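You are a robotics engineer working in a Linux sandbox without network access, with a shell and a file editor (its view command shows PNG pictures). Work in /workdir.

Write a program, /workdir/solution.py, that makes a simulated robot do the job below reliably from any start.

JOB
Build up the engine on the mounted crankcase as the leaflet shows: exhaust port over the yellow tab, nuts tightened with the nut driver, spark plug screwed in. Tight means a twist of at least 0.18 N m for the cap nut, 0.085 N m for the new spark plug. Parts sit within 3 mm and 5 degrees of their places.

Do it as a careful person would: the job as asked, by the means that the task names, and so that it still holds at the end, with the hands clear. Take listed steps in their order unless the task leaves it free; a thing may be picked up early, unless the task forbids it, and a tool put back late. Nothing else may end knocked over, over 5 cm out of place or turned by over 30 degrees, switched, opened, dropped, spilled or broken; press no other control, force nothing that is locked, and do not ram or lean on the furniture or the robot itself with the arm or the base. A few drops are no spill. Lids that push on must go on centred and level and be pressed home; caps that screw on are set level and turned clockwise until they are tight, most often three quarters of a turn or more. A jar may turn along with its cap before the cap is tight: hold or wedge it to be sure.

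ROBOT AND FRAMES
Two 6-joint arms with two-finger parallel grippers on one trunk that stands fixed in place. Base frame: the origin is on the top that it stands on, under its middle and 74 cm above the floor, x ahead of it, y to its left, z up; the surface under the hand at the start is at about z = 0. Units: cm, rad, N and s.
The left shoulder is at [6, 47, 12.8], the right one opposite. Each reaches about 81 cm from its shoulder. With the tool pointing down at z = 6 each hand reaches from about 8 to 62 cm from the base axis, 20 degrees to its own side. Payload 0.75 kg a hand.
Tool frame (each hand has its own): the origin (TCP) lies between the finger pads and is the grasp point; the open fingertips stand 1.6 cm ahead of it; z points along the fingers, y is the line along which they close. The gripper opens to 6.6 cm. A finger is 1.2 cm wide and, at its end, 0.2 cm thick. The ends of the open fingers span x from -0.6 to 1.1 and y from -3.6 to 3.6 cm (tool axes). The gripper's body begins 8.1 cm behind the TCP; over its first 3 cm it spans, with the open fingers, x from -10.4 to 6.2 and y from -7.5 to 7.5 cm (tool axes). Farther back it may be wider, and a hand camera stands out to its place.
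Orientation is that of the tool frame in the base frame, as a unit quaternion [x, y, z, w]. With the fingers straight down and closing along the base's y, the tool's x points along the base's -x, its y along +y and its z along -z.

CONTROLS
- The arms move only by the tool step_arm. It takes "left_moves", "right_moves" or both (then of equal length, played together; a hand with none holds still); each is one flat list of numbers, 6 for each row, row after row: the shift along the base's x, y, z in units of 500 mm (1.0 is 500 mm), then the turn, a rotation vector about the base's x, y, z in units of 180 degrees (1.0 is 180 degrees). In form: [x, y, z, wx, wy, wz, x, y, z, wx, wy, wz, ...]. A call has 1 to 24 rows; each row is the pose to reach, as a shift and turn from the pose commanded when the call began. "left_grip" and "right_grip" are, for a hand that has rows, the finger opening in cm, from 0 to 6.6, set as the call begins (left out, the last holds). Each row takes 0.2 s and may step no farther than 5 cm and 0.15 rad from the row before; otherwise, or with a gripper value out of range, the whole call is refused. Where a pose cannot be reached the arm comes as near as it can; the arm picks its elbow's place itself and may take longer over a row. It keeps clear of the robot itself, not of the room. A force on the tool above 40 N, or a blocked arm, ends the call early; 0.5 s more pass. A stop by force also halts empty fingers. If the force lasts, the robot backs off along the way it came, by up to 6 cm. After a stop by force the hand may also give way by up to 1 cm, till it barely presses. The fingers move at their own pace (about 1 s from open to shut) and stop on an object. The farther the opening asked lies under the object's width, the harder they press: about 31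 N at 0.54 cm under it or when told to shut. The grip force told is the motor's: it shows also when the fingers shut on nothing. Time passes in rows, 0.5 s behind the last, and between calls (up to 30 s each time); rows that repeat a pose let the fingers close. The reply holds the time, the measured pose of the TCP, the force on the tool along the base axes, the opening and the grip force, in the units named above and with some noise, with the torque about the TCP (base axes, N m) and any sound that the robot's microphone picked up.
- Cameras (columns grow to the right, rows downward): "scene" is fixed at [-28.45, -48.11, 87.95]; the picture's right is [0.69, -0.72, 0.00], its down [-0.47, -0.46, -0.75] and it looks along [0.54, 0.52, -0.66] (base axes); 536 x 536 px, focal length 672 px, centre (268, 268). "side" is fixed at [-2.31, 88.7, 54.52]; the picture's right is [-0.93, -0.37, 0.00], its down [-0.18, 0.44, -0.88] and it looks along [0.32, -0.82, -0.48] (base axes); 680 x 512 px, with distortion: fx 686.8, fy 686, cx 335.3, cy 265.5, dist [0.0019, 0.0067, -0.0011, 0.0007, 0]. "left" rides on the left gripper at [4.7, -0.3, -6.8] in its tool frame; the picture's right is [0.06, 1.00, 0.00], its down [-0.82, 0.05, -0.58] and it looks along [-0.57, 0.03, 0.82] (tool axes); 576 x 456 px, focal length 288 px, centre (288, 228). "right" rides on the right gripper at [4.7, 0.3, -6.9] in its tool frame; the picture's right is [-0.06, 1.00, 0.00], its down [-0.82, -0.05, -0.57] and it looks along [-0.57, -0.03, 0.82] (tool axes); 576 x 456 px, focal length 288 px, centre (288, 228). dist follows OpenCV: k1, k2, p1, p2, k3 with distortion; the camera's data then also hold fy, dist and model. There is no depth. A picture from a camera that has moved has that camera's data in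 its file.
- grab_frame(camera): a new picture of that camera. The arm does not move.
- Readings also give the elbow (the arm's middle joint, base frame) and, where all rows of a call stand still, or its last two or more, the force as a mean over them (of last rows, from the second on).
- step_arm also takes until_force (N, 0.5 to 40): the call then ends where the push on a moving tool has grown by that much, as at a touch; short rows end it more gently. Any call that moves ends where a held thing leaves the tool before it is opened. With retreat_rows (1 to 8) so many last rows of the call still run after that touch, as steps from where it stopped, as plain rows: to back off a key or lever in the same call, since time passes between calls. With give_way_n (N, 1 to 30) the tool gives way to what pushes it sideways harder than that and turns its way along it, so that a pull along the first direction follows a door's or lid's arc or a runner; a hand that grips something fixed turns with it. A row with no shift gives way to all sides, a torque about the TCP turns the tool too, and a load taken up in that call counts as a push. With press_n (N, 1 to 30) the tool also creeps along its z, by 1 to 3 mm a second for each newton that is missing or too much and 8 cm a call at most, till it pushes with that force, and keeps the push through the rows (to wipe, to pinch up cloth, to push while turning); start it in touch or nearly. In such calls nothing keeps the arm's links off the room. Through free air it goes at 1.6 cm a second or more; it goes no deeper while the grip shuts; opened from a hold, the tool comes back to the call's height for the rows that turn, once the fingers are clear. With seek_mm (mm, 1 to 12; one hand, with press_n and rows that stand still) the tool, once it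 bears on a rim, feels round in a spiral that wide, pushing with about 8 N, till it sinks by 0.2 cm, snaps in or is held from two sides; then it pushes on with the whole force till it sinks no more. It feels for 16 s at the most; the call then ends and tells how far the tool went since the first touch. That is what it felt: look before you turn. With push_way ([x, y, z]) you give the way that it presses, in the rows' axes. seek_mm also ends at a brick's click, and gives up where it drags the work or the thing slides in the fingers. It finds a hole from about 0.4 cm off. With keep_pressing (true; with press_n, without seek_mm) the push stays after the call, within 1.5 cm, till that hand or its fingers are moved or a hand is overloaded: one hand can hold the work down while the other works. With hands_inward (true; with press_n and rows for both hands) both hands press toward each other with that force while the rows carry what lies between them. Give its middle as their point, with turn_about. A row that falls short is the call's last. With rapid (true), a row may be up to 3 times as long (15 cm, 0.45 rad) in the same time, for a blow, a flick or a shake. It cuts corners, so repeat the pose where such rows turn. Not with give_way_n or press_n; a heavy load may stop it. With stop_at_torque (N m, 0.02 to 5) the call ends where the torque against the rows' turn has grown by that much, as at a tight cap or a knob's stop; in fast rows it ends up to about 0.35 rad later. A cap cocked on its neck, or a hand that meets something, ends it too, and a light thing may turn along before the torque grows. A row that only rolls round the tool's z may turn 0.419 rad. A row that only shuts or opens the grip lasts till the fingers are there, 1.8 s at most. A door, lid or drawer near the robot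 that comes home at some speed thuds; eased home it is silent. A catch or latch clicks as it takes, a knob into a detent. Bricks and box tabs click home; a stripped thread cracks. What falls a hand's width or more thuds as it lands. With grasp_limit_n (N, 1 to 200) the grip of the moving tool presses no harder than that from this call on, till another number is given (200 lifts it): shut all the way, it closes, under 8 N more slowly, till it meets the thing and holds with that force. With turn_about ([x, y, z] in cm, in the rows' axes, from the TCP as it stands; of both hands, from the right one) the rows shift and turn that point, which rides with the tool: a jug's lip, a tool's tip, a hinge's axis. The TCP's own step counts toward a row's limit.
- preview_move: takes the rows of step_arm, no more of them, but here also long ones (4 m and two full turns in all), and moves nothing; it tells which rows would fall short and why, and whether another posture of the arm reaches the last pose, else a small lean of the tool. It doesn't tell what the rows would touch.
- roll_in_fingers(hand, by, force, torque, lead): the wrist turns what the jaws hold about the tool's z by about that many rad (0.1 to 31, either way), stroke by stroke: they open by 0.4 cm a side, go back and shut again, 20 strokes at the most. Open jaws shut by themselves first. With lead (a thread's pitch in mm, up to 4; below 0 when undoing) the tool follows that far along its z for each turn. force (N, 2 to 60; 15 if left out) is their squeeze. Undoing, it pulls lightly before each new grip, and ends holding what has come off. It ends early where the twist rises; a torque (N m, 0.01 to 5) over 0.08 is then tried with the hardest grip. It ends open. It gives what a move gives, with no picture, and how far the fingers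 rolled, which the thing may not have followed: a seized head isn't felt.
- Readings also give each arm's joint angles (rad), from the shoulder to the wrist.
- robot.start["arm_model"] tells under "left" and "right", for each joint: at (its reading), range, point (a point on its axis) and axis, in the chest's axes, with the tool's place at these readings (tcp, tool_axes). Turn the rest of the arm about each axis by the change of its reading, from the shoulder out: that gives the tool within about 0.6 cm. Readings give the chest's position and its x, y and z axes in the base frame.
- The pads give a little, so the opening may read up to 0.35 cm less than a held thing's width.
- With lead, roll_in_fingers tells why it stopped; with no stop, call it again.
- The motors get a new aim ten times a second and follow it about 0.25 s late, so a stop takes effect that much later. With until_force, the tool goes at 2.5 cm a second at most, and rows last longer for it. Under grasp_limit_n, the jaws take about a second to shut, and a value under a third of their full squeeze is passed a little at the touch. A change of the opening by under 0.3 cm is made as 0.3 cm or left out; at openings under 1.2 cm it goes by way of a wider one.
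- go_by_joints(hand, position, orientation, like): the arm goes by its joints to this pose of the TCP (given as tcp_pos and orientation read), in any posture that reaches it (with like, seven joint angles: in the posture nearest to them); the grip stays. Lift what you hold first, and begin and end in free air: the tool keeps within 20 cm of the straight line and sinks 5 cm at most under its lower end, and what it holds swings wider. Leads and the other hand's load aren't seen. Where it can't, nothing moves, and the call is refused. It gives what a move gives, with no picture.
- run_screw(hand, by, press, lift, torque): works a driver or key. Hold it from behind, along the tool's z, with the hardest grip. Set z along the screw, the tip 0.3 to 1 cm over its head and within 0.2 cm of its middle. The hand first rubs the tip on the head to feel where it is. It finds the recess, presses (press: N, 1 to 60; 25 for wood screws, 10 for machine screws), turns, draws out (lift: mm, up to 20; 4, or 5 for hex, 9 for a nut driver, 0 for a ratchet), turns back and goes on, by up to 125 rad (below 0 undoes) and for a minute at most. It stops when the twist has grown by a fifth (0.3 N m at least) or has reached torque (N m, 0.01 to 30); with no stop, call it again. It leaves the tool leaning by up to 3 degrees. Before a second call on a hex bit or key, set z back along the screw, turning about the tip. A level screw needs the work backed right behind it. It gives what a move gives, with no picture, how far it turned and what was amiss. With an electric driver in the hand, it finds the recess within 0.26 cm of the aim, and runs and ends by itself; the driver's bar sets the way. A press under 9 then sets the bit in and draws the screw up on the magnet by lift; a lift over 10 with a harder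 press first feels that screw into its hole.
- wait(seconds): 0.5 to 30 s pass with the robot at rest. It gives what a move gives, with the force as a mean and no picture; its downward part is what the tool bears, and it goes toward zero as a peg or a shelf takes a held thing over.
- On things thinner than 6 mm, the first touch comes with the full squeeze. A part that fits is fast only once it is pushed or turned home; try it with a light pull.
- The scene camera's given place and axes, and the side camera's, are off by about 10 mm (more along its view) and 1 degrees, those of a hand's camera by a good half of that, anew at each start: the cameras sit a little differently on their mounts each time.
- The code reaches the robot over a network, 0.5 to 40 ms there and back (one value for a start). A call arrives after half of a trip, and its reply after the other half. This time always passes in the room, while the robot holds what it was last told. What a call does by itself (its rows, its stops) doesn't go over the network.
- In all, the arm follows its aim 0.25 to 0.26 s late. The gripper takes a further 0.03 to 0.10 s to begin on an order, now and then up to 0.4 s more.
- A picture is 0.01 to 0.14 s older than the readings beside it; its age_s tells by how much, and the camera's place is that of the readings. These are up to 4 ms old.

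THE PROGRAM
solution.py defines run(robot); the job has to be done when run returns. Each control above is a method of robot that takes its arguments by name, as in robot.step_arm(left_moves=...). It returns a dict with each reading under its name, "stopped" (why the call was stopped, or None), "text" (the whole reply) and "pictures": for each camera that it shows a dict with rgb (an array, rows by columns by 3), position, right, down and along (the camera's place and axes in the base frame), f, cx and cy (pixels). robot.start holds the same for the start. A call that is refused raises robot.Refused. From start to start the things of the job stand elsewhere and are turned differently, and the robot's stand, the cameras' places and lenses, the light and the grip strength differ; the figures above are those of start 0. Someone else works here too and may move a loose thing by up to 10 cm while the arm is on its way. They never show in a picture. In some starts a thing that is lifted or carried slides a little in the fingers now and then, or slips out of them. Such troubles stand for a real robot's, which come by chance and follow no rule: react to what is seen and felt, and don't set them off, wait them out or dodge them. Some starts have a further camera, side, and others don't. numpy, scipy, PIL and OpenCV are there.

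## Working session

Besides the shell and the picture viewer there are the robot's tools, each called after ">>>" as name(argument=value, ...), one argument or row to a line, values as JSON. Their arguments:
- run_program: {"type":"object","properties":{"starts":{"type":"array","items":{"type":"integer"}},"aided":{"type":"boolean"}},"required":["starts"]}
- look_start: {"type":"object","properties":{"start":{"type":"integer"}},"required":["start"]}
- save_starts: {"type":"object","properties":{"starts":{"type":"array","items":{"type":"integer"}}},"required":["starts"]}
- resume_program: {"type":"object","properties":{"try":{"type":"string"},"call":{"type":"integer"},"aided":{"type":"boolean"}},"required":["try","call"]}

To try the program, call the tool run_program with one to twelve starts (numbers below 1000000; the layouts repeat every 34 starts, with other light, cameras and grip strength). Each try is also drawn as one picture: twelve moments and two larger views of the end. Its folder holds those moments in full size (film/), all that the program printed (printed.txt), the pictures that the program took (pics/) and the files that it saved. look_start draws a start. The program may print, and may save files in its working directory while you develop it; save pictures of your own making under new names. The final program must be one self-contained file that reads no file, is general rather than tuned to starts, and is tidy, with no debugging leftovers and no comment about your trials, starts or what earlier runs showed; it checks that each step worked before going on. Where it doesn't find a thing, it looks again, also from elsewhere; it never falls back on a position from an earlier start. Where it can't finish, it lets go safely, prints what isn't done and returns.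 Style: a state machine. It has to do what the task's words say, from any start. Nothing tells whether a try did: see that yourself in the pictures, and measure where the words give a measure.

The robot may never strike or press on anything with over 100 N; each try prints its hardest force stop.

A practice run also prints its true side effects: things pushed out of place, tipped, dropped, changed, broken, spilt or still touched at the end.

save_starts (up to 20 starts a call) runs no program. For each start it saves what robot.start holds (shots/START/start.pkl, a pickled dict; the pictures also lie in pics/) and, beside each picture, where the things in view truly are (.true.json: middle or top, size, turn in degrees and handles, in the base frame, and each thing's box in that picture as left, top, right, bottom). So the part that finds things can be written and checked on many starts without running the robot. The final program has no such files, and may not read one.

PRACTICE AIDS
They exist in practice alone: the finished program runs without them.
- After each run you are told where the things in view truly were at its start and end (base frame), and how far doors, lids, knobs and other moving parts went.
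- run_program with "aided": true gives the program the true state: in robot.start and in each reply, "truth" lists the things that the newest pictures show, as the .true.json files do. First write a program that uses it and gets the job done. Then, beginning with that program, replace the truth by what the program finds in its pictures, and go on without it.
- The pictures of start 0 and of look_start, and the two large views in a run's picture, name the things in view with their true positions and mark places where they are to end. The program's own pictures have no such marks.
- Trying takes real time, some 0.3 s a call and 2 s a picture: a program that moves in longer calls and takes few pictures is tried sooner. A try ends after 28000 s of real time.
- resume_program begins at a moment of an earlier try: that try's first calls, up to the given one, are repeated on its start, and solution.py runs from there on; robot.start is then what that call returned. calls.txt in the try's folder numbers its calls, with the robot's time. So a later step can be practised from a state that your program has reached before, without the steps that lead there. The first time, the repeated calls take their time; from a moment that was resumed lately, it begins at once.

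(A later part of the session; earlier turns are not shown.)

```bash
cd /workdir; cat src/m_job.py; cat src/k_cell.py
```

```text
# ----------------------------------------------------------------------------- the job

# A step puts a thing in a place. With a torque it is then screwed down, by so much travel, till it is that tight.
Step = collections.namedtuple("Step", "words thing place torque travel", defaults=(0.0, 0.0))
NUT_TORQUE, NUT_START = 0.18, STUD_TOP - 0.2
PLUG_TORQUE, PLUG_START, PLUG_TRAVEL = 0.085, 0.7, 0.5
TRIES = 7


def leaflet_steps(scene):
    steps = []
    for part, height, count in ((scene.gaskets[0], DECK, 4), (scene.barrel, BARREL_SEAT, 1),
                                (scene.gaskets[1], HEAD_SEAT - GASKET, 4), (scene.head, HEAD_SEAT, 4)):
        place = Place(scene.crankcase, seats_round(height * Z, count), STUD_TOP - height, Hands.slip_on)
        steps.append(Step("fit the " + part.name, part, place))
    for nut, stud in zip(scene.nuts, STUDS):
        place = Place(scene.crankcase, seats_round(np.r_[stud, NUT_START], 24), 0.25, Hands.start_thread, 45 * DEG)
        steps.append(Step("start " + nut.name, nut, place))
    for nut in scene.nuts:
        place = Place(nut, seats_round(0 * Z, 6), NUT, Hands.engage, 60 * DEG)
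        steps.append(Step("tighten " + nut.name, scene.driver, place, NUT_TORQUE, NUT_START - NUT_SEAT))
    place = Place(scene.stand, seats_round(STAND_FLOOR * Z, 6), STAND_TOP - STAND_FLOOR, Hands.peck)
    steps.append(Step("put the driver back", scene.driver, place))
    place = Place(scene.head, seats_round((HEAD - PLUG_START) * Z, 24), PLUG_START, Hands.slip_on)
    return steps + [Step("screw in the spark plug", scene.plug, place, PLUG_TORQUE, PLUG_TRAVEL)]


class Job:
    """The state machine: each state is a method that returns the next state."""

    def __init__(self, robot):
        self.hands, self.refused = Hands(robot), robot.Refused
        self.scene = self.hands.scene
        self.steps, self.left_out = leaflet_steps(self.scene), []
        self.target, self.failures, self.tight = None, 0, False

    @property
    def step(self):
        return self.steps[0]

    def run(self, state):
        while state:
            trace("==", state.__name__, self.steps and self.step.words)
            try:
                state = state()
            except (Trouble, self.refused) as trouble:
                print("Trouble: %s." % trouble)
                trace("TROUBLE", trouble)
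                self.failures += 1
                state = self.recover if self.failures < TRIES + 3 else self.report

    def survey(self):
        self.hands.survey()
        self.hands.measure_crankcase()
        return self.find

    def find(self):
        thing = self.step.thing
        return self.decide if thing.pose is not None and self.hands.inspect(thing) else self.search

    def search(self):
        self.hands.search(self.step.thing)
        return self.decide

    def decide(self):
        """The thing has just been seen: is it in its place, and tight?"""
        thing, place = self.step.thing, self.step.place
        seat = min(place.seats(), key=lambda seat: norm(seat.to(thing.pose)[3:]))
        miss, square = seat.to(thing.pose), thing.turns == 4
        trace("off seat", miss[:3], miss[3:] / DEG)
        if norm(miss[:2]) > 0.6 or not -0.6 - self.step.travel < miss[2] < (0.45 if square else 0.65) \
                or thing.pose.tilt > 7 * DEG or (square and abs(miss[5]) > 8 * DEG):
            return self.take
        if self.step.torque and not self.tight:
            return self.screw
        thing.pose = upright(seat.p - self.step.travel * Z, seat.yaw if square else thing.pose.yaw)
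        if place.base in self.scene.nuts:
            place.base.pose = thing.pose
        return self.advance

    def advance(self):
        done = self.steps.pop(0)
        print("Done: %s." % done.words)
        self.failures, self.tight = 0, False
        if not self.steps:
            return self.finish
        return self.decide if self.step.thing is done.thing else self.find

    def take(self):
        thing, place = self.step.thing, self.step.place
        planner, lift = self.hands.planner(thing), self.scene.lift_for(thing, thing.pose)
        plan, self.target = planner.transfer(thing.pose, place, lift), place
        if plan is None:
            self.failures += 1
            plan = planner.relay(thing.pose, place, lift) if self.failures < TRIES else None
            if plan is None:
                raise Trouble("no hand can take the %s as it lies" % thing.name)
            self.target = Place(None, [plan.seat])
        trace("plan", plan.arm.side, plan.cost, plan.grasp.width, plan.grasp.cost, "tilts", *(np.arccos(-(p @ plan.grasp.tool).R[2, 2]) / DEG for p in (thing.pose, plan.seat)), self.target is place)
        self.hands.take(thing, plan.arm, plan.grasp)
        return self.put

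    def put(self):
        arm = self.hands.put(self.target)
        if self.failures >= TRIES and self.target is not self.step.place:
            return self.give_up
        return self.check(arm) if self.target is self.step.place else self.find

    def check(self, arm):
        return self.decide if self.hands.confirm(self.step.thing, [arm.look()], 0.2, 0.3, 0.03) else self.find

    def screw(self):
        step = self.step
        arm = self.hands.screw(step.thing, step.place.seats()[0].raised(-step.travel), step.torque)
        self.tight = True
        return self.check(arm)

    def recover(self):
        """Gets the hands into a known state, and chooses how to go on."""
        hands, hold = self.hands, self.hands.hold
        for arm in hands.arms:
            arm.anchor()
        if hands.still_holds():
            hands.lift_out()
            fits = hands.planner(hold.thing).best_seat(hold.arm, hold.grasp, self.target)[0] < np.inf
            return self.put if fits and self.failures < TRIES and self.failures % 3 else self.set_down
        if hold:
            near = min([hold.origin, *self.target.seats()], key=lambda pose: norm(pose.to(hold.where)))
            hold.thing.pose = near if norm(near.to(hold.where)[:2]) < 1.5 else upright(hold.where.p * (1, 1, 0))
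        if hands.around:
            hands.let_go()
        if self.failures >= TRIES or not self.steps:
            return self.give_up
        return self.find if hands.engine_error else self.survey

    def set_down(self):
        """Puts the held thing back where it lay, else on the table, if need be just as it hangs in the fingers."""
        hold, thing = self.hands.hold, self.hands.hold.thing
        planner, hanging = self.hands.planner(thing), Pose(R=pointing_down(0)) @ hold.pose
        hanging = hanging.raised(0.3 - min(hanging(thing.points)[:, 2].min(), -TIP_Z))
        choices = itertools.chain([] if self.scene.rim(thing, hold.origin) else [[hold.origin]],
                                  *(planner.free_places(hold.where.p, rests) for rests in (thing.rests, [hanging])))
        for place in map(planner.stop_at, choices):
            if planner.best_seat(hold.arm, hold.grasp, place)[0] < np.inf:
                self.target = place
                return self.put
        raise Trouble("there is no place to set down the %s" % thing.name)

    def give_up(self):
        """Only a driver that won't go back into its stand does not end the job."""
        if not self.steps or self.step.place.base is not self.scene.stand:
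            return self.finish
        self.left_out.append(self.steps.pop(0))
        self.failures = 0
        return self.find

    def finish(self):
        for arm in self.hands.arms:
            self.hands.park(arm)
        return self.report

    def report(self):
        words = [step.words for step in self.left_out + self.steps]
        print("Not done: %s." % "; ".join(words) if words else "The engine is built.")


def run(robot):
    job = Job(robot)
    job.run(job.survey)


# ----------------------------------------------------------------------------- moving about and looking

# Poses of the left hand that together show its half of the table: x, y, z, yaw, pitch and lean.
SURVEY = [(37, 44, 30, 90, -5, 0), (29, 17, 30, 80, 25, 0), (17, 22, 30, 40, 25, 0), (28, 33, 30, -30, -5, -15),
          (30, 36, 30, -90, 25, 15), (16, 13, 30, 160, -5, 0), (38, 16, 30, 180, 25, 15), (35, 25, 30, 180, 25, 0)]
ANY_PITCH, ANY_TURN = (15, 0, 28, -12, -25), (0, 20, -20, 45, -45, 90, -90, 135, -135, 180)


class Hold:
    """A thing in a hand: its pose in the tool's frame, and the tool's axes that were level and upright when it was taken."""

    def __init__(self, arm, thing):
        self.arm, self.thing, self.width, self.origin = arm, thing, arm.width, thing.pose
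        self.pose = arm.tool.inv() @ thing.pose
        self.pose.p[1] -= self.pose(thing.centre)[1]
        up = unit(arm.tool.R[2] * (1, 0, 1))
        self.axes = np.c_[np.cross(Y, up), Y, up]

    @property
    def grasp(self):
        return Grasp(self.pose.inv(), self.width, 0)

    @property
    def where(self):
        return self.arm.tool @ self.pose

    def tool_for(self, seat, height):
        """The hand's pose that has the thing at a height over a seat."""
        return seat.raised(height) @ self.pose.inv()


class Lookout:
    """Moves the hands among the things, and finds the things with the hands' cameras."""

    def __init__(self, robot):
        self.arms = [Arm(robot, "left"), Arm(robot, "right")]
        self.scene, self.hold, self.around = Scene(), None, None
        self.views, self.finger_views = [], []
        self.engine_error = {}

    def other(self, arm):
        return self.arms[arm.side == "left"]

    def park(self, arm):
        goal = Pose((30, -50 * arm.sign, 32), pointing_down(0))
        if norm(arm.tool.p - goal.p) > 5:
            self.travel(arm, goal)

    def travel(self, arm, goal, grip=None):
        """Takes a hand, with what it holds, to a pose on a clear way."""
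        if goal.p[1] * arm.sign > -32:
            self.park(self.other(arm))
        carried = [self.hold.thing] if self.hold else []
        load = self.hold.pose(self.hold.thing.points) if self.hold and self.hold.arm is arm else None
        room = Room(self.scene.bulk(*carried) + arm_boxes(self.other(arm)))
        for margin in (2.5, 1.8, 1.2, 0.8, 0.5):
            way = route(arm, room, goal, max(arm.width, grip or 0), load, margin)
            if way:
                trace("   route", margin, len(way)) if margin < 2.5 else None
                for q in way:
                    arm.swing(arm.tool_at(q), grip, margin / 2.5)
                return
        raise Trouble("the %s arm has no clear way" % arm.side)

    def sweep(self, shift=0.0):
        """Views of the whole table from high above, by one hand after the other."""
        views = []
        for arm in self.arms:
            self.park(arm)
        for arm in self.arms:
            mirror = -arm.sign
            for k, (x, y, z, yaw, pitch, lean) in enumerate(SURVEY):
                tilt = pointing_down(mirror * (yaw + 4 * shift) * DEG, pitch * DEG, mirror * lean * DEG)
                arm.swing(Pose((x, mirror * (y + shift), z), tilt), OPEN)
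                views.append(arm.look())
                if k == 0 and len(self.finger_views) < 2:
                    arm.set_grip(2.0)
                    self.finger_views.append(arm.look())
                    arm.set_grip(OPEN)
            arm.swing(Pose((30, 50 * mirror, 32), pointing_down(0)))
        return views

    def viewpoint(self, arm, point, yaw, distance, pitches=ANY_PITCH, turns=ANY_TURN):
        """A clear pose from which the arm's camera sees the point, with the hand as near to the yaw as may be."""
        room = Room(self.scene.bulk())
        for farther, aside, pitch in itertools.product((0, 4, 9), turns, pitches):
            R, eye = pointing_down(yaw + aside * DEG, pitch * DEG), arm.camera_on_tool()
            tool = Pose(point - R @ eye((distance + farther) * unit(vec(0, -0.3, 1))), R)
            sight = np.linspace(point, tool(eye.p), 24)
            inside = room.distance(sight) < 0
            if strain(arm, tool) < 0.5 and room.clearance(arm, tool, OPEN) > 1.5 and not inside[np.argmin(inside):].any():
                return tool
        return None

    def look_at(self, point, distance, asides=(0,), yaw=None, **options):
        """Views of a point by the nearer hand, turned aside from a yaw or from the way that it reaches out."""
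        for arm in sorted(self.arms, key=lambda arm: norm(arm.shoulder - point)):
            ahead, views = np.arctan2(*(point - arm.shoulder)[1::-1]) if yaw is None else yaw, []
            for aside in asides:
                tool = self.viewpoint(arm, point, ahead + aside * DEG, distance, **options)
                if tool is not None:
                    self.travel(arm, tool, OPEN)
                    views.append(arm.look())
            if views:
                return views
        return []

    def survey(self):
        """Calibrates the arms and finds the things."""
        for arm in self.arms:
            arm.anchor()
        self.views += self.sweep(len(self.views) / 8)
        calibrate(self.arms, self.views, self.finger_views)
        self.scene.find_all(self.views)

    def measure_crankcase(self):
        """Takes close views of the studs from all round, and notes how each arm is off there."""
        crankcase, close = self.scene.crankcase, []
        point = crankcase.pose((0, 0, 14.5))
        for arm in self.arms:
            outward = np.arctan2(*(point - arm.shoulder)[1::-1])
            for aside, pitches in ((0, (-10, -25)), (60, (10, -10, -25)), (120, (25, 35)), (-60, (-10, -25)), (-120, (25, 35))):
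                tool = self.viewpoint(arm, point, outward + aside * DEG, 15, pitches, np.sign(aside) * vec(0, -15, -30))
                if tool is not None:
                    self.travel(arm, tool, OPEN)
                    close.append(arm.look())
        calibrate(self.arms, self.views + close, self.finger_views)
        fit = fit_outline(close, crankcase.shape, crankcase.pose, vec(1, 1, 0.1, 0.002, 0.002, 0.1), (10, 8, 6, 4, 3, 2))
        trace("crank", fit.pose.p, fit.pose.yaw / DEG, fit.share, len(close))
        if fit.share < 0.35:
            raise Trouble("the studs are not to be seen")
        crankcase.pose = fit.pose
        for arm in self.arms:
            own = [view for view in close if view.arm is arm] or close
            seen = fit_outline(own, crankcase.shape, fit.pose, vec(0.2, 0.2, 0.2, 0.003, 0.003, 0.02), (3, 2, 2)).pose
            self.engine_error[arm.side] = seen @ fit.pose.inv()
            trace("crank", arm.side, fit.pose.to(seen)[:3])

    def confirm(self, thing, views, shift=0.3, rise=0.05, tilt=0.01):
        """Refits a thing near its known pose. Returns whether the views show it there."""
        guesses = [thing.pose] + [thing.pose.moved(0.7 * shift * way) for way in (X, Y, -X, -Y)]
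        reaches = (5, 3, 2) if thing.small else (10, 7, 4, 2.5, 2)
        fit = max((fit_outline(views, thing.shape, guess, vec(shift, shift, rise, tilt, tilt, 0.1), reaches) for guess in guesses),
                  key=lambda fit: fit.merit)
        tint = self.scene.tint(thing, fit.pose, views)
        trace("confirm", thing.name, fit.share, fit.count, "tint", tint, thing.pose.to(fit.pose)[:3], thing.pose.to(fit.pose)[3:] / DEG)
        if fit.share < 0.42 or fit.count < 15 or (thing in self.scene.gaskets and tint < 0.15):
            return False
        thing.pose = fit.pose
        return True

    def inspect(self, thing):
        """Looks closely at where a thing should be, and measures how it lies. Returns whether it is there."""
        point = thing.pose(thing.centre)
        if not thing.small:
            views = self.look_at(point, 11 + thing.radius, pitches=(-25, -15, -35) if thing is self.scene.driver else ANY_PITCH)
            return bool(views) and self.confirm(thing, views, 0.6, 0.1)
        views = self.look_at(point, 12, (0, 90))
        if not views or point[2] > DECK:
            return bool(views) and self.confirm(thing, views, 0.2, 0.3)
        fit = self.scene.locate(thing, Chart(views, point[:2] - thing.radius - 1.2, point[:2] + thing.radius + 1.2, 0.05), 2)
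        if fit is None or fit.trust < 0.3:
            return False
        for nut in self.scene.nuts:
            if nut.pose is not None and norm(nut.pose(nut.centre) - fit.pose(thing.centre)) < 1:
                nut.pose = None
        thing.pose = fit.pose
        return thing is self.scene.plug or self.tell_ends(thing, views)

    def tell_ends(self, nut, views):
        """Finds out at which end a cap nut is open."""
        axis = nut.pose.R[:, 2]
        if abs(axis[2]) < 0.7:
            for way in (axis, -axis):
                views = views + self.look_at(nut.pose(nut.centre), 12, yaw=np.arctan2(way[1], way[0]),
                                             pitches=(-20, -10, -30), turns=(0, 20, -20, 35, -35))
        hollow = hollow_end(nut.pose, views)
        if hollow is None:
            return False
        if hollow < 0:
            nut.pose = nut.pose @ Pose(NUT * Z, turn(np.pi * Y))
        return self.confirm(nut, views, 0.15)

    def search(self, thing):
        """Looks for a thing round its last place, then all over the table."""
        for near in ([] if thing.pose is None else [thing.pose(thing.centre) * (1, 1, 0)]) + [None]:
            if near is None:
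                chart = Chart(self.sweep(3.0), *TABLE, 0.14)
            else:
                chart = Chart(self.look_at(near, 24, (0, 100, -100)), near[:2] - 15, near[:2] + 15, 0.12)
            for pose in self.scene.candidates(thing, chart) if chart.views else []:
                thing.pose = pose
                if self.inspect(thing):
                    return
                self.scene.dismissed.append(pose(thing.centre))
            thing.pose = None
        self.scene.dismissed = []
        raise Trouble("the %s is nowhere to be seen" % thing.name)
```

```bash
cd /workdir; cat src/a_geometry.py src/b_arm.py
```

```text
"""Builds up the blower engine: gaskets, barrel, head, cap nuts and spark plug.

Lengths are in cm and angles in rad. The arms' readings are off by some degrees, so the program first
calibrates both arms from hand-camera pictures; all planning is then done in that calibrated frame.
"""
import collections
import itertools

import cv2
import numpy as np
from scipy import ndimage
from scipy.sparse import csgraph
from scipy.spatial.transform import Rotation

# ----------------------------------------------------------------------------- geometry

X, Y, Z = np.eye(3)
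DEG = np.pi / 180


def vec(*values):
    return np.array(values, float)


def norm(v):
    return np.linalg.norm(v, axis=-1)


def unit(v):
    return v / (norm(v)[..., None] + 1e-12)


def turn(w):
    """Rotation matrix of a rotation vector."""
    return cv2.Rodrigues(np.array(w, float))[0]


def turn_of(R):
    """Rotation vector of a rotation matrix."""
    return Rotation.from_matrix(R).as_rotvec()


def wrap(angle, period=2 * np.pi):
    return (angle + period / 2) % period - period / 2


def skew(v):
    return np.cross(np.eye(3), v[..., None, :])


class Pose:
    """A rigid transform: position p and axes R (as columns)."""

    def __init__(self, p=(0, 0, 0), R=np.eye(3)):
        self.p, self.R = np.array(p, float), np.array(R, float)

    def __matmul__(self, other):
        return Pose(self(other.p), self.R @ other.R)

    def __call__(self, points):
        return np.asarray(points, float) @ self.R.T + self.p

    def local(self, points):
        return (np.asarray(points, float) - self.p) @ self.R

    def inv(self):
        return Pose(-self.p @ self.R, self.R.T)

    def moved(self, shift, rotation=(0, 0, 0)):
        """Shifted and turned about its own origin, along the parent's axes."""
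        return Pose(self.p + shift, turn(rotation) @ self.R)

    def raised(self, height):
        return self.moved(height * Z)

    def to(self, other):
        """The shift and turn that lead to the other pose."""
        return np.r_[other.p - self.p, turn_of(other.R @ self.R.T)]

    @property
    def yaw(self):
        return np.arctan2(self.R[1, 0], self.R[0, 0])

    @property
    def tilt(self):
        return np.arccos(np.clip(self.R[2, 2], -1, 1))


def upright(p, yaw=0.0):
    return Pose(p, turn(yaw * Z))


def about(centre, angle, rise=0.0):
    """A turn about the upright through a point."""
    return upright(centre + rise * Z, angle) @ Pose(-centre)


def axes_along(direction):
    """Axes whose z lies along a direction and whose y is level."""
    return turn(np.arctan2(direction[1], direction[0]) * Z) @ turn(np.arctan2(norm(direction[:2]), direction[2]) * Y)


def pointing_down(yaw, pitch=0.0, lean=0.0):
    """Tool axes with the fingers down; the camera is on the side opposite to yaw."""
    return turn(yaw * Z) @ turn(pitch * Y) @ turn(lean * X) @ np.diag([-1.0, 1.0, -1.0])


def box_points(low, high, gap=2.0):
    axes = [np.linspace(a, b, 2 + int((b - a) / gap)) for a, b in zip(low, high)]
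    points = np.array(list(itertools.product(*axes)))
    return points[np.any((points == low) | (points == high), 1)]


def jacobian(function, x, step=1e-3):
    """How the pose function(x) shifts and turns with each element of x."""
    here = function(x)
    return np.array([here.to(function(x + step * e)) for e in np.eye(len(x))]).T / step


# ----------------------------------------------------------------------------- arms

UPPER_ARM, ELBOW_BEND, FOREARM, HAND = np.hypot(30, 6), np.arctan2(6, 30), 30.0, 19.97
# Plans keep within these limits; a move that has been begun may pass them by the leeway.
JOINT_LOW = vec(-1.3, -1.75, 0.42, -2.95, 0.25, -2.92)
JOINT_HIGH = vec(2.2, 1.17, 3.0, 2.95, 2.13, 2.92)
LEEWAY = vec(0.04, 0.04, 0.12, 0.04, 0.04, 0.04)
# How far each joint trails its aim as it turns down or up: a constant, and a part for each link that gravity pulls on.
FRICTION_LAG = DEG * np.array([
    [(-0.2, 0, 0, 0), (-0.85, -1.6, -0.75, -0.35), (0.3, 0, -1.25, -0.34), (-0.15, 0, 0, 0), (-0.15, 0, 0, -0.13), (-0.17, 0, 0, 0)],
    [(0.14, 0, 0, 0), (0.35, -0.64, -0.2, -0.05), (0.45, 0, -0.45, -0.11), (0.2, 0, 0, 0), (0.19, 0, 0, -0.24), (0.2, 0, 0, 0)]])
OPEN = 6.6


class Trouble(Exception):
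    """A step did not work out."""


class Arm:
    """One arm: its calibrated kinematics and its moves.

    q are joint angles as they are read. The calibration holds the joints' offsets (0:6), the shift and turn of
    the hand camera on its mount (6:12), and the shift and tilt of the arm's base (12:17).
    """

    def __init__(self, robot, side):
        self.robot, self.side = robot, side
        self.sign = -1 if side == "left" else 1
        self.shoulder = vec(6, -47 * self.sign, 12.8)
        self.calibration = np.zeros(17)
        self.bias = np.zeros(3)
        self.friction = FRICTION_LAG.copy()
        self.take_readings(robot.start)
        self.aim = self.read
        self.mount = self.read.inv() @ camera_pose(robot.start["pictures"][side])

    # kinematics

    def links(self, q):
        """Elbow, wrist and tool pose of the ideal arm."""
        waist, slope = turn(self.sign * q[0] * Z), q[1] + q[2]
        elbow = self.shoulder + UPPER_ARM * waist @ vec(np.sin(q[1] + ELBOW_BEND), 0, np.cos(q[1] + ELBOW_BEND))
        fore = waist @ turn(slope * Y)
        wrist = elbow + FOREARM * fore[:, 2]
        R = fore @ turn(self.sign * q[3] * Z) @ turn(q[4] * Y) @ turn(self.sign * q[5] * Z)
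        return elbow, wrist, Pose(wrist + HAND * R[:, 2], R)

    def ideal_pose(self, q):
        return self.links(q)[2]

    def ideal_joints(self, pose):
        wrist = pose.p - HAND * pose.R[:, 2] - self.shoulder
        waist = np.arctan2(wrist[1], wrist[0])
        cosine = np.clip((wrist @ wrist - UPPER_ARM ** 2 - FOREARM ** 2) / (2 * UPPER_ARM * FOREARM), -1, 1)
        bend = np.arccos(cosine)
        slope = np.arctan2(norm(wrist[:2]), wrist[2]) - np.arctan2(FOREARM * np.sin(bend), UPPER_ARM + FOREARM * cosine)
        M = (turn(waist * Z) @ turn((slope + bend) * Y)).T @ pose.R
        return vec(self.sign * waist, slope - ELBOW_BEND, bend + ELBOW_BEND, self.sign * np.arctan2(M[1, 2], M[0, 2]),
                   np.arccos(np.clip(M[2, 2], -1, 1)), self.sign * np.arctan2(M[2, 1], -M[2, 0]))

    def base_error(self, calibration):
        R = turn(np.r_[calibration[15:17], 0])
        return Pose(self.shoulder + calibration[12:15] - R @ self.shoulder, R)

    def tool_at(self, q, calibration=None):
        c = self.calibration if calibration is None else calibration
        return self.base_error(c) @ self.ideal_pose(q + c[:6])

    def camera_on_tool(self, calibration=None):
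        c = self.calibration if calibration is None else calibration
        return self.mount.moved(c[6:9], c[9:12])

    def camera_at(self, q, calibration=None):
        return self.tool_at(q, calibration) @ self.camera_on_tool(calibration)

    def joints_for(self, tool):
        return self.ideal_joints(self.base_error(self.calibration).inv() @ tool) - self.calibration[:6]

    def to_spare(self, tool):
        """How far each joint is from its limits at a pose."""
        q = self.joints_for(tool)
        return np.minimum(q - JOINT_LOW, JOINT_HIGH - q)

    def reaches(self, tool, margin=0.0):
        return bool(np.all(self.to_spare(tool) > margin))

    def lag_band(self, q):
        """The lags between which friction holds each joint still."""
        hand = turn((q[1] + q[2]) * Y) @ turn(q[3] * Z) @ turn(q[4] * Y)
        return self.friction @ vec(1, np.sin(q[1] + ELBOW_BEND), np.sin(q[1] + q[2]), hand[0, 2])

    @property
    def tool(self):
        return self.tool_at(self.q)

    # readings

    def take_readings(self, reply):
        """The joint readings give the better orientation, the pose reading the better position."""
        angles = np.array(reply[self.side + "_joint angles"], float)[[0, 1, 3, 4, 5, 6]]
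        self.read = Pose(reply[self.side + "_tcp_pos"] + self.bias, self.ideal_pose(angles).R)
        self.q = self.ideal_joints(self.read)
        self.width = reply[self.side + "_width"]
        self.torque = reply[self.side + "_moment"][2]
        self.force = np.array(reply[self.side + "_wrist_force"], float)
        self.reply = reply

    def learn_bias(self, views):
        """Parts the camera's given place on the tool from a constant offset in the pose readings."""
        rates = np.concatenate([np.c_[view.read.R, np.eye(3)] for view in views])
        found = np.linalg.lstsq(rates, np.concatenate([view.given.p - view.read.p for view in views]), rcond=None)[0]
        self.mount = Pose(found[:3], Rotation.from_matrix([view.read.R.T @ view.given.R for view in views]).mean().as_matrix())
        self.aim, self.bias = self.aim.moved(found[3:] - self.bias), found[3:]
        self.take_readings(self.reply)

    def call(self, control, **arguments):
        """Calls a control that leaves the arm's aim where the arm ends."""
        self.take_readings(getattr(self.robot, control)(**arguments))
        return self.reply

    def look(self):
        return View(self, self.robot.grab_frame(camera=self.side)["pictures"][self.side])

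    # moves

    def play(self, aims, grip=None, **options):
        """Plays ideal tool poses as rows. Returns why the arm was stopped, or None."""
        for first in range(0, len(aims), 20):
            chunk = aims[first:first + 20]
            rows = np.array([self.aim.to(aim) for aim in chunk]) / vec(50, 50, 50, np.pi, np.pi, np.pi)
            arguments = {self.side + "_moves": rows.ravel().tolist(), **options}
            if grip is not None and first == 0:
                arguments[self.side + "_grip"] = float(np.clip(grip, 0, OPEN))
            stopped = self.call("step_arm", **arguments)["stopped"]
            self.aim = self.read if stopped else chunk[-1]
            if stopped:
                return stopped
        return None

    def follow(self, path, grip=None, insist=False, wait=0, rest=0, **options):
        """Runs through joint angles, each joint aimed ahead by the lag that its friction causes."""
        lag = self.ideal_joints(self.aim) - self.q
        beyond = (lag - np.clip(lag, *self.lag_band(self.q))) * insist
        aims, last = [self.aim], self.q
        for q in path:
            low, high = self.lag_band(q) + (np.minimum(beyond, 0), np.maximum(beyond, 0))
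            lag, last = np.clip(lag + 10 * (q - last), low, high), q
            aims += steps_between(aims[-1], self.ideal_pose(q + lag), 4.9, 0.44 if options.get("rapid") else 0.147)
        stretched = bool(last[2] < 0.65)
        return self.play(aims[:1] * wait + aims[1:] + aims[-1:] * max(rest, stretched), grip, **options)

    def swing(self, tool, grip=None, pace=1.0):
        """Goes to a pose by the joints, through free air."""
        start, goal = self.q, self.joints_for(tool)
        fine = np.linspace(start, goal, 61)
        poses = [self.ideal_pose(q) for q in fine]
        effort = np.r_[0, np.cumsum([max(norm(d[:3]) / 4.2, norm(d[3:]) / 0.135) + 1e-6
                                     for d in (a.to(b) for a, b in zip(poses, poses[1:]))])] / pace
        count = int(np.ceil(effort[-1]))
        marks = np.r_[np.linspace(0, 1, count + 1)[1:-1], 1 - 0.35 / count, 1] * effort[-1]
        path = [start + (goal - start) * s for s in np.interp(marks, effort, np.linspace(0, 1, 61))]
        if self.follow(path, grip, rest=1):
            raise Trouble("the %s arm was stopped on its way" % self.side)
        lag = self.ideal_joints(self.aim) - self.q
        for j in np.flatnonzero(abs(goal - start) > 3 * DEG):
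            way = int(goal[j] > start[j])
            self.friction[way, j, 0] += 0.12 * np.clip(lag[j] - self.lag_band(self.q)[way, j], -0.6 * DEG, 0.6 * DEG)
        self.regain()

    def glide(self, tool, step=1.5, via=(), **options):
        """Goes to a pose in straight lines. Returns why the arm was stopped, or None."""
        corners = [self.tool, *via, tool]
        return self.follow([self.joints_for(pose) for start, end in zip(corners, corners[1:])
                            for pose in steps_between(start, end, step, 0.12)], **options)

    def lift(self, tool, step, via=()):
        """Glides up to a pose in free air."""
        if self.glide(tool, step, via):
            raise Trouble("the %s hand was stopped on its way up" % self.side)
        self.regain()

    def settle(self, tool, point, within=0.1, tries=4):
        """Nudges the joints, the light ones by preference, till a point of the tool is over its place."""
        tip, scale = Pose(point), vec(within, within, 0.2, 1.2 * DEG, 1.2 * DEG, 0.6 * DEG)
        for attempt in range(tries + 1):
            miss = (self.tool @ tip).to(tool @ tip)
            trace("   miss", miss[:3], miss[3:] / DEG)
            if (norm(miss[:2]) < within * (1 + 0.15 * attempt) and abs(miss[5]) < 1.0 * DEG) or attempt == tries:
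                return
            J, wanted = jacobian(lambda q: self.tool_at(q) @ tip, self.q) / scale[:, None], miss * (1, 1, 0, 1, 1, 1) / scale
            for free in ([0, 3, 4, 5], [0, 2, 3, 4, 5], [0, 1, 2, 3, 4, 5]):
                change = np.zeros(6)
                change[free] = np.linalg.lstsq(J[:, free], wanted, rcond=None)[0]
                if norm(J @ change - wanted) < 1.1:
                    break
            self.follow([self.q + np.where(abs(change) > 0.04 * DEG, change, 0)], insist=True, rest=1)

    def lower(self, tool, point, within, via=()):
        """Glides down to a pose, insists if a point of the tool stays too high, and centres that point."""
        for insist in (False, True, True):
            if self.tool(point)[2] - tool(point)[2] > 0.1 and self.glide(tool, 0.55, () if insist else via, insist=insist):
                raise Trouble("the %s hand met something on its way down" % self.side)
        self.regain()
        self.settle(tool, point, within)

    def twist(self, tool, centre, angle, step=0.14, sink=0.0, **options):
        """Turns the hand from a pose, clockwise about the upright through a point; it eases in and out."""
        count = max(1, int(np.ceil(abs(angle) / step)))
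        shares = np.linspace(0, 1, count + 1)[1:]
        if count > 1 and step > 0.15:
            shares = np.r_[0.35 / count, (shares[:-1] + shares[1:]) / 2 - 0.15 / count, 1 - 0.25 / count, 1]
        path = [self.joints_for(about(centre, -share * angle, -share * sink) @ tool) for share in shares]
        return self.follow(path, **options, **({"rapid": True} if step > 0.15 else {}))

    def press(self, force, **options):
        """Creeps down till it pushes with the force."""
        self.play([self.aim] * 2, press_n=force, push_way=[0, 0, -1], **options)
        self.anchor()

    def anchor(self):
        """Makes the arm's aim known again after a stop, or a control that moved it by itself."""
        aim, before = self.ideal_pose(self.q + self.lag_band(self.q).mean(0)), self.tool
        self.call("go_by_joints", hand=self.side, position=(aim.p - self.bias).tolist(),
                  orientation=Rotation.from_matrix(aim.R).as_quat().tolist(), like=list(self.reply[self.side + "_joint angles"]))
        self.aim = aim
        trace("   anchor", before.to(self.tool)[:3], before.to(self.tool)[3:] / DEG)

    def regain(self):
        """Anchors the aim if the arm stands farther from it than friction explains."""
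        lag = self.ideal_joints(self.aim) - self.q
        if abs(lag - np.clip(lag, *self.lag_band(self.q))).max() > 1.1 * DEG:
            trace("   regain", (lag - np.clip(lag, *self.lag_band(self.q))) / DEG)
            self.anchor()

    def set_grip(self, width, force=None):
        options = {} if force is None else {"grasp_limit_n": force}
        self.play([self.aim] * (1 if force is None else 5), width, **options)


def steps_between(start, goal, shift, angle):
    """Poses on the straight way to the goal, no farther apart than given."""
    way = start.to(goal)
    count = max(1, int(np.ceil(max(norm(way[:3]) / shift, norm(way[3:]) / angle))))
    return [start.moved(way[:3] * k / count, way[3:] * k / count) for k in range(1, count + 1)]
```

```bash
cd /workdir; cat src/e_outline.py src/f_things.py; cat dev/rv.py
```

```text
# ----------------------------------------------------------------------------- shapes and their outlines


class Fit(collections.namedtuple("Fit", "pose share count")):
    """A pose, the share of the visible outline that pictures bear out there, and the number of such points."""

    @property
    def merit(self):
        return self.share * self.count

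    @property
    def trust(self):
        return self.merit / (self.count + 30)


def ring(radius, z, corners=24, centre=(0, 0)):
    """A regular polygon whose sides touch a circle; one side faces +y."""
    angles = np.pi / 2 + (np.arange(corners) + 0.5) * 2 * np.pi / corners
    return np.c_[centre + radius / np.cos(np.pi / corners) * np.c_[np.cos(angles), np.sin(angles)], np.full(corners, z)]


def square(half_x, half_y, z, rounding=0.0):
    if not rounding:
        return ring(1, z, 4) * (half_x, half_y, 1)
    points = ring(rounding, z)
    return points + np.sign(points) * (half_x - rounding, half_y - rounding, 0)


def block(low, high):
    """A box as a solid."""
    middle, half = np.add(low, high) / 2, np.subtract(high, low) / 2
    return [middle + square(half[0], half[1], z) for z in (-half[2], half[2])]


def turned(*profile, corners=24, centre=(0, 0)):
    """The solids between successive (radius, height) pairs."""
    rings = [ring(radius, z, corners, centre) for radius, z in profile]
    return list(zip(rings, rings[1:]))


class Shape:
    """Convex solids, each between a lower and an upper ring of corners, and flat rings drawn on them as marks.

    Mute solids hide what lies behind them, but their own edges are not looked for.
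    """

    def __init__(self, solids=(), marks=(), mute=(), gap=0.15):
        edges, self.planes = [], []
        for k, (low, high) in enumerate([*solids, *mute]):
            ahead = np.roll(low, -1, 0), np.roll(high, -1, 0)
            sides = unit(np.cross(ahead[0] - low, high - low))
            caps = [sign * unit(np.cross(rim, after).sum(0)) for sign, rim, after in zip((-1, 1), (low, high), ahead)]
            normals = np.r_[sides, caps]
            self.planes.append((normals, (normals * np.r_[low, low[:1], high[:1]]).sum(1)))
            if k < len(solids):
                edges += zip(low, high, np.roll(sides, 1, 0), sides)
                for rim, after, cap in zip((low, high), ahead, caps):
                    edges += zip(rim, after, sides, itertools.repeat(cap))
        for mark in marks:
            edges += zip(mark, np.roll(mark, -1, 0), itertools.repeat(Z), itertools.repeat(-Z))
        samples, run = [], 0.0
        for start, end, one, other in edges:
            length = norm(end - start)
            samples += [(start + (end - start) * along / length, unit(end - start), one, other)
                        for along in np.arange((gap / 2 - run) % gap, length, gap)]
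            run += length
        self.samples = np.array(samples).reshape(-1, 4, 3)

    def hides(self, points, eye):
        hidden = np.zeros(len(points), bool)
        for normals, offsets in self.planes:
            depth, rate = offsets - 0.02 - points @ normals.T, (eye - points) @ normals.T + 1e-9
            cut = depth / rate
            hidden |= np.where(rate < 0, cut, 0).max(1) < np.where(rate > 0, cut, 1).min(1)
        return hidden

    def outline(self, eye):
        """The points and tangents of the edges that show from an eye (in the shape's own frame)."""
        points, tangents, one, other = self.samples.transpose(1, 0, 2)
        facing = [((eye - points) * normals).sum(1) > 0 for normals in (one, other)]
        shown = np.flatnonzero(np.where((one * other).sum(1) < 0.9, facing[0] | facing[1], facing[0] != facing[1]))
        shown = shown[~self.hides(points[shown], eye)]
        return points[shown], tangents[shown]


def match_outline(view, shape, pose, reach):
    """The outline's visible points with their normals in the picture, and the edges found along these."""
    points, tangents = shape.outline(pose.local(view.camera.p))
    points = pose(points)
    pixels, normals = image_normals(view.camera, points, tangents @ pose.R.T)
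    shown = view.shows(pixels) & view.shows(pixels + min(reach, 3) * normals) & view.shows(pixels - min(reach, 3) * normals)
    if not shown.any():
        return points[:0], normals[:0], np.zeros(0), np.zeros(0)
    return (points[shown], normals[shown], *find_edges(view.rgb, pixels[shown], normals[shown], reach))


def fit_outline(views, shape, pose, spread, reaches=(6, 4, 2.5, 2), axes=np.eye(3)):
    """Moves a thing's pose till its outline lies on the edges in the views.

    spread is how far the pose may be off: shifts along and turns about the given axes.
    """
    frame = np.kron(np.eye(2), axes)
    first, stiffness = pose, frame / np.maximum(spread, 1e-4) ** 2 @ frame.T
    for reach in reaches:
        rates, offsets, strong = [], [], []
        for view in views:
            points, normals, found, contrast = match_outline(view, shape, pose, reach)
            moves = np.einsum("ni,nij->nj", normals, pixel_gradient(view.camera, points))
            rates.append(np.c_[moves, np.cross(points - pose.p, moves)])
            offsets.append(found)
            strong.append(np.clip((contrast - 4) / 12, 0, 1))
        rates, offsets, strong = map(np.concatenate, (rates, offsets, strong))
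        if len(offsets) < 12:
            return Fit(first, 0.0, 0.0)
        change, drift = np.zeros(6), first.to(pose)
        for scale in (reach, reach / 2, reach / 3, reach / 4):
            weight = strong / (1 + ((offsets - rates @ change) / scale) ** 2) ** 2 / max(scale, 1) ** 2
            change = np.linalg.solve(rates.T * weight @ rates + stiffness, rates.T * weight @ offsets - stiffness @ drift)
        pose = pose.moved(change[:3], change[3:])
    borne = strong * (abs(offsets - rates @ change) < 1.2)
    return Fit(pose, float(borne.mean()), float(borne.sum()))


# ----------------------------------------------------------------------------- the things of the job
# Each thing's frame has its origin in the middle of its underside and z along its axis.

PLATE_TOP, DECK, PISTON_TOP, STUD_TOP = 0.8, 9.8, 12.5, 17.6
GASKET, BARREL, HEAD_PLATE, HEAD, NUT, PLUG, PLUG_THREAD, DRIVER = 0.15, 5.4, 1.22, 2.62, 1.45, 5.68, 1.09, 13.8
REST_TOP, STAND_FLOOR, STAND_TOP = 1.5, 1.6, 4.0
BARREL_SEAT = DECK + GASKET
HEAD_SEAT = BARREL_SEAT + BARREL + GASKET
NUT_SEAT = HEAD_SEAT + HEAD_PLATE
STUDS = 2.15 * np.array([(-1, -1), (1, 1), (-1, 1), (1, -1)])
# Weights on the logarithms of red, green and blue that bring out a colour.
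YELLOW, GREEN, BROWN, TEAL, BRIGHT = vec(1, 1, -2), vec(-1.5, 2, -0.5), vec(2, -1.2, -0.8), vec(-2, 1, 1), vec(0.3, 0.3, 0.3)

Box = collections.namedtuple("Box", "pose low high")
Grip = collections.namedtuple("Grip", "height depths widths slack squeeze play")
Grasp = collections.namedtuple("Grasp", "tool width cost")
# How far a thing may lie off in the fingers: along the pads, across them and upward, then turned about these.
LOOSE_PLAY, SNUG_PLAY = vec(0.3, 0.1, 0.2, 0.02, 0.1, 0.03), vec(0.2, 0.03, 0.03, 0.005, 0.03, 0.01)


def box(half_x, half_y, bottom, top, centre=(0, 0)):
    return Box(Pose((*centre, 0)), (-half_x, -half_y, bottom), (half_x, half_y, top))


def flange(half, z, bore):
    return [square(half, half, z, 0.6), ring(bore, z)] + [ring(0.435, z, centre=stud) for stud in STUDS]


def lying(radius, roll=0.0):
    """The resting pose of a thing on its side."""
    return Pose(radius * Z, turn(np.pi / 2 * X) @ turn(roll * Z))


def upside_down(height):
    return Pose(height * Z, turn(np.pi * X))


class Thing:
    """Something on the table, and where it is.

    shape is its outline and boxes its bulk; the first box has a flat top if it is a support. turns is how often the
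    outline repeats round the axis, rests are the ways it can lie, and tints are (point, colour) marks that tell it
    from its like or tell its sides apart.
    """

    def __init__(self, name, shape, boxes, turns=1, rests=(Pose(),), tints=(), grip=None):
        self.name, self.shape, self.boxes, self.turns = name, shape, boxes, turns
        self.rests, self.tints, self.grip = rests, tints, grip
        self.pose = None
        self.points = np.concatenate([pose(box_points(low, high)) for pose, low, high in boxes])
        self.centre = (self.points.min(0) + self.points.max(0)) / 2 * Z
        self.radius = norm(self.points - self.centre).max()
        self.small = bool(self.radius < 3.5)

    def bulk(self):
        return [] if self.pose is None else [Box(self.pose @ pose, low, high) for pose, low, high in self.boxes]

    def opening(self, grasp):
        return min(OPEN, grasp.width + self.grip.slack)

    def grasps(self):
        """Tool poses in the thing's frame. The fingers close across its axis, or on a small thing's ends."""
        height, depths, widths = self.grip[:3]
        count = self.turns * len(widths)
        for k, (shallow, depth) in itertools.product(range(count), enumerate(depths)):
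            yaw, width = k * 2 * np.pi / count, widths[k % len(widths)]
            cost = 0.4 * shallow + 10 * (width - widths[0]) ** 2
            for pitch in range(-165, 181, 15):
                yield Grasp(hand_at(height * Z, yaw, pitch * DEG) @ Pose(depth * Z), width, cost)
            if self.centre[2] < 1 and self.small:
                for lean in (-np.pi / 2, np.pi / 2):
                    yield Grasp(hand_at(self.centre, yaw, 0, lean) @ Pose(depth * Z), 2 * self.centre[2], 1 + 0.4 * shallow)


def make_crankcase():
    """Its yellow tab is on the -x side."""
    body = [box(3.5, 2.4, 0, 8.2), box(4, 1.8, 2.2, 8.2), box(3, 3, 6, DECK), box(0.8, 1.5, 7.9, 9.1, (-3.8, 0)),
            box(1.6, 1.8, 2.8, 8, (0, -4.2)), box(2.6, 0.7, 3.5, 7.3, (0, -5.3)), box(0.9, 8.1, 4.5, 6.3),
            box(4.1, 1.7, 2.9, 7.9, (0, 4.6)), box(3.1, 1.7, 1.3, 9.5, (0, 4.6))]
    shape = Shape([rod for stud in STUDS for rod in turned((0.345, DECK), (0.335, STUD_TOP), centre=stud)],
                  [square(3, 3, DECK, 0.6), ring(2.0, PISTON_TOP), square(5.75, 7, PLATE_TOP)],
                  [block(pose(low) + 0.2, pose(high) - 0.2) for pose, low, high in body]
                  + turned((1.95, DECK), (1.95, PISTON_TOP)), 0.28)
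    boxes = [box(5.75, 7, 0, PLATE_TOP), *body, box(2, 2, DECK, PISTON_TOP), *(box(0.35, 0.35, DECK, STUD_TOP, at) for at in STUDS),
             *(box(0.55, 0.55, 0, 1.25, at) for at in itertools.product((-4.8, 4.8), (-6, 6)))]
    return Thing("crankcase", shape, boxes, 2, tints=[((-4.1, y, 9.05), YELLOW / 2) for y in (-1, 1)])


def make_board(name, half_x, half_y, top, marks=()):
    shape = Shape([block((-half_x, -half_y, 0), (half_x, half_y, top))], marks, gap=0.35)
    return Thing(name, shape, [box(half_x, half_y, 0, top)], 4 if half_x == half_y else 2, tints=[((0, half_y - 0.6, top), BROWN)])


def make_leaflet():
    """A card that rises from the -y edge of its foot and leans back toward +y."""
    slope = Pose((0, -9.65, 0), turn(-33 * DEG * X))
    return Thing("leaflet", Shape(marks=[square(21, 9.65, 0.15)], gap=0.6), [Box(slope, (-21, 0, 0), (21, 11, 32))], 2,
                 tints=[((x, y, 0), sign * BRIGHT / 2) for x in (-19, 0, 19) for y, sign in ((-9, 1), (-11, -1))])


def make_gasket(name, bore, colour):
    tints = [((x, y, GASKET), colour / 4) for x, y in 2.55 * np.array([(1, 0), (0, 1), (-1, 0), (0, -1)])]
    return Thing(name, Shape(marks=flange(2.95, GASKET, bore), gap=0.2), [box(2.95, 2.95, 0, GASKET)], 4, tints=tints,
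                 grip=Grip(GASKET / 2, (0.52,), (5.9,), 0.7, 14, LOOSE_PLAY))


def make_barrel():
    """Its exhaust port is on the -x side."""
    shape = Shape(marks=flange(3.0, BARREL, 2.04), mute=[block((-2.85, -2.85, 0), (2.85, 2.85, BARREL))], gap=0.2)
    return Thing("barrel", shape, [box(3, 3, 0, BARREL), box(0.6, 1.4, 0.5, 3, (-3.6, 0))], 4,
                 tints=[((-3.75, y, 2.6), BROWN / 2) for y in (-0.6, 0.6)], grip=Grip(4.1, (0.8,), (6.0,), 0.6, 200, LOOSE_PLAY))


def make_head():
    fins = []
    for k, y in itertools.product(range(4), (-0.72, 0, 0.72)):
        low, high = block((1.0, y - 0.07, HEAD_PLATE - 0.1), (2.95, y + 0.07, HEAD - 0.05))
        high[high[:, 0] > 2, 2] -= 0.35
        fins.append([upright((0, 0, 0), k * np.pi / 2)(rim) for rim in (low, high)])
    shape = Shape([(square(3, 3, 0, 0.62), square(3, 3, HEAD_PLATE, 0.62))] + turned((1.3, HEAD_PLATE - 0.1), (1.3, HEAD)),
                  [ring(0.74, HEAD)] + flange(3, HEAD_PLATE, 1)[2:], fins, 0.2)
    boxes = [box(3, 3, 0, HEAD_PLATE), box(3, 0.8, 0, HEAD - 0.1), box(0.8, 3, 0, HEAD - 0.1), box(0.95, 0.95, 0, HEAD)]
    return Thing("head", shape, boxes, 4, grip=Grip(1.1, (0.5,), (6.0,), 0.6, 200, LOOSE_PLAY))


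def make_nut(number):
    shape = Shape(turned((0.645, 0), (0.645, 1.15), corners=6) + turned((0.53, 1.15), (0.4, 1.42)), [ring(0.38, 0, 6)], gap=0.08)
    return Thing("cap nut %d" % number, shape, [box(0.7, 0.65, 0, NUT)], 6, (Pose(), lying(0.65), upside_down(NUT)),
                 grip=Grip(0.7, (0.3, 0.15, 0.0), (1.3, 1.5), 0.9, 200, SNUG_PLAY))


def make_plug():
    shape = Shape(turned((0.65, 0), (0.65, PLUG_THREAD)) + turned((0.93, PLUG_THREAD), (0.93, 1.3))
                  + turned((0.95, 1.3), (0.95, 2.38), corners=6) + turned((0.64, 2.38), (0.55, 4.9))
                  + turned((0.27, 4.9), (0.27, PLUG)), gap=0.12)
    return Thing("spark plug", shape, [box(0.65, 0.65, 0, PLUG), box(1, 0.95, PLUG_THREAD, 2.38)], 6, (lying(0.95),),
                 [((0, 0, 3.5), BRIGHT), ((0, 0, 0.6), -BRIGHT)], Grip(1.9, (0.45, 0.25), (1.9, 2.2), 1.4, 200, SNUG_PLAY * 2))


def make_driver():
    shape = Shape(turned((0.95, 0), (0.95, 2.4), (0.39, 2.85), (0.39, 6))
                  + turned((0.7, 6), (1.29, 6.7), (1.29, 13.3), (1.04, DRIVER), corners=6), gap=0.2)
    return Thing("nut driver", shape, [box(0.9, 0.9, 0, 6), box(1.4, 1.3, 6, DRIVER)], 6, (lying(1.29), Pose()),
                 [((0, 0, z), TEAL / 2) for z in (8, 12)], Grip(8.0, (1.0,), (2.58, 2.98), 2.2, 200, LOOSE_PLAY))
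"""views and jobs of finished runs, under the current code"""
import sys,pickle,types,time,json,glob,re,os
sys.path[:0]=['/workdir','/workdir/dev']
import numpy as np, cv2, build
from mont import mont
np.set_printoptions(suppress=True,linewidth=220,precision=2)
E=types.ModuleType('eng'); sys.modules['eng']=E; open('/workdir/dev/eng.py','w').write(build.source()); exec(compile(build.source(),'/workdir/dev/eng.py','exec'),E.__dict__); E.trace=lambda *a:None
globals().update({k:v for k,v in E.__dict__.items() if not k.startswith('__')})
class U(pickle.Unpickler):
    def find_class(s,m,n):
        if m=='eng' and n in('Grip','Step','Grasp','Plan'): return type('G',(tuple,),{'__new__':lambda c,*a:tuple.__new__(c,a)})
        if m=='eng' and not hasattr(E,n): return type('B',(),{})
        return super().find_class(m,n)
def snap(run,k):
    job,n,state=U(open(f'/workdir/runs/{run}/snap_{k}.pkl','rb')).load()
    old=job.scene; fresh=E.Scene()
    for a,b in zip(old.things,fresh.things): b.pose=a.pose
    job.scene=job.hands.scene=fresh; job.n=n
    return job
def grabs(run): return [int(l.split()[0]) for l in open(f'/workdir/runs/{run}/calls.txt') if 'grab_frame' in l]
def pic(run,n):
    f=sorted((f for f in glob.glob(f'/workdir/runs/{run}/pics/*.png') if '/000_' not in f),key=lambda f:int(f.split('/')[-1].split('_')[0]))[grabs(run).index(n)]; side=f.split('_')[-1][:-4]
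    p=json.load(open(f[:-4]+'.json')); p['rgb']=cv2.imread(f)[...,::-1]; return side,p
def view(job,run,n,width=6.6):
    side,p=pic(run,n); arm=job.hands.arms[side=='right']; arm.width=width
    return E.View(arm,p)
def log(run):
    for l in open(f'/workdir/runs/{run}/log.txt'):
        m=re.match(r'\[(\d+) (\d+)s\] (.*)',l)
        if m: yield int(m[1]),m[3]
def nums(s): return [float(x) for x in re.findall(r'-?\d+\.?\d*(?:e-?\d+)?',s)]
def draw(view,shape,pose,size=300,half=None,reach=2,dots=True):
    pts,n,off,con=match_outline(view,shape,pose,reach)
    uv=view.project(pts); c=(uv.min(0)+uv.max(0))/2 if len(uv) else view.project(pose.p)
    half=half or ((uv.max(0)-uv.min(0)).max()*.6 if len(uv) else 50); scale=size/2/half
    M=np.array([[scale,0,scale*(half-c[0])],[0,scale,scale*(half-c[1])]])
    im=cv2.warpAffine(view.rgb[...,::-1],M,(size,size),flags=cv2.INTER_CUBIC)
    for p,o,k in zip(uv@M[:,:2].T+M[:,2],off,con):
        if dots: cv2.circle(im,tuple(int(x) for x in np.round(p*8)),8,(0,255,0) if abs(o)<1.2 and k>10 else (0,0,255),-1,cv2.LINE_AA,3)
    return im
def moves(run):
    f=open(f'/workdir/runs/{run}/moves.pkl','rb'); out=[]
    while True:
        try: out.append(pickle.load(f))
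        except EOFError: return out
```

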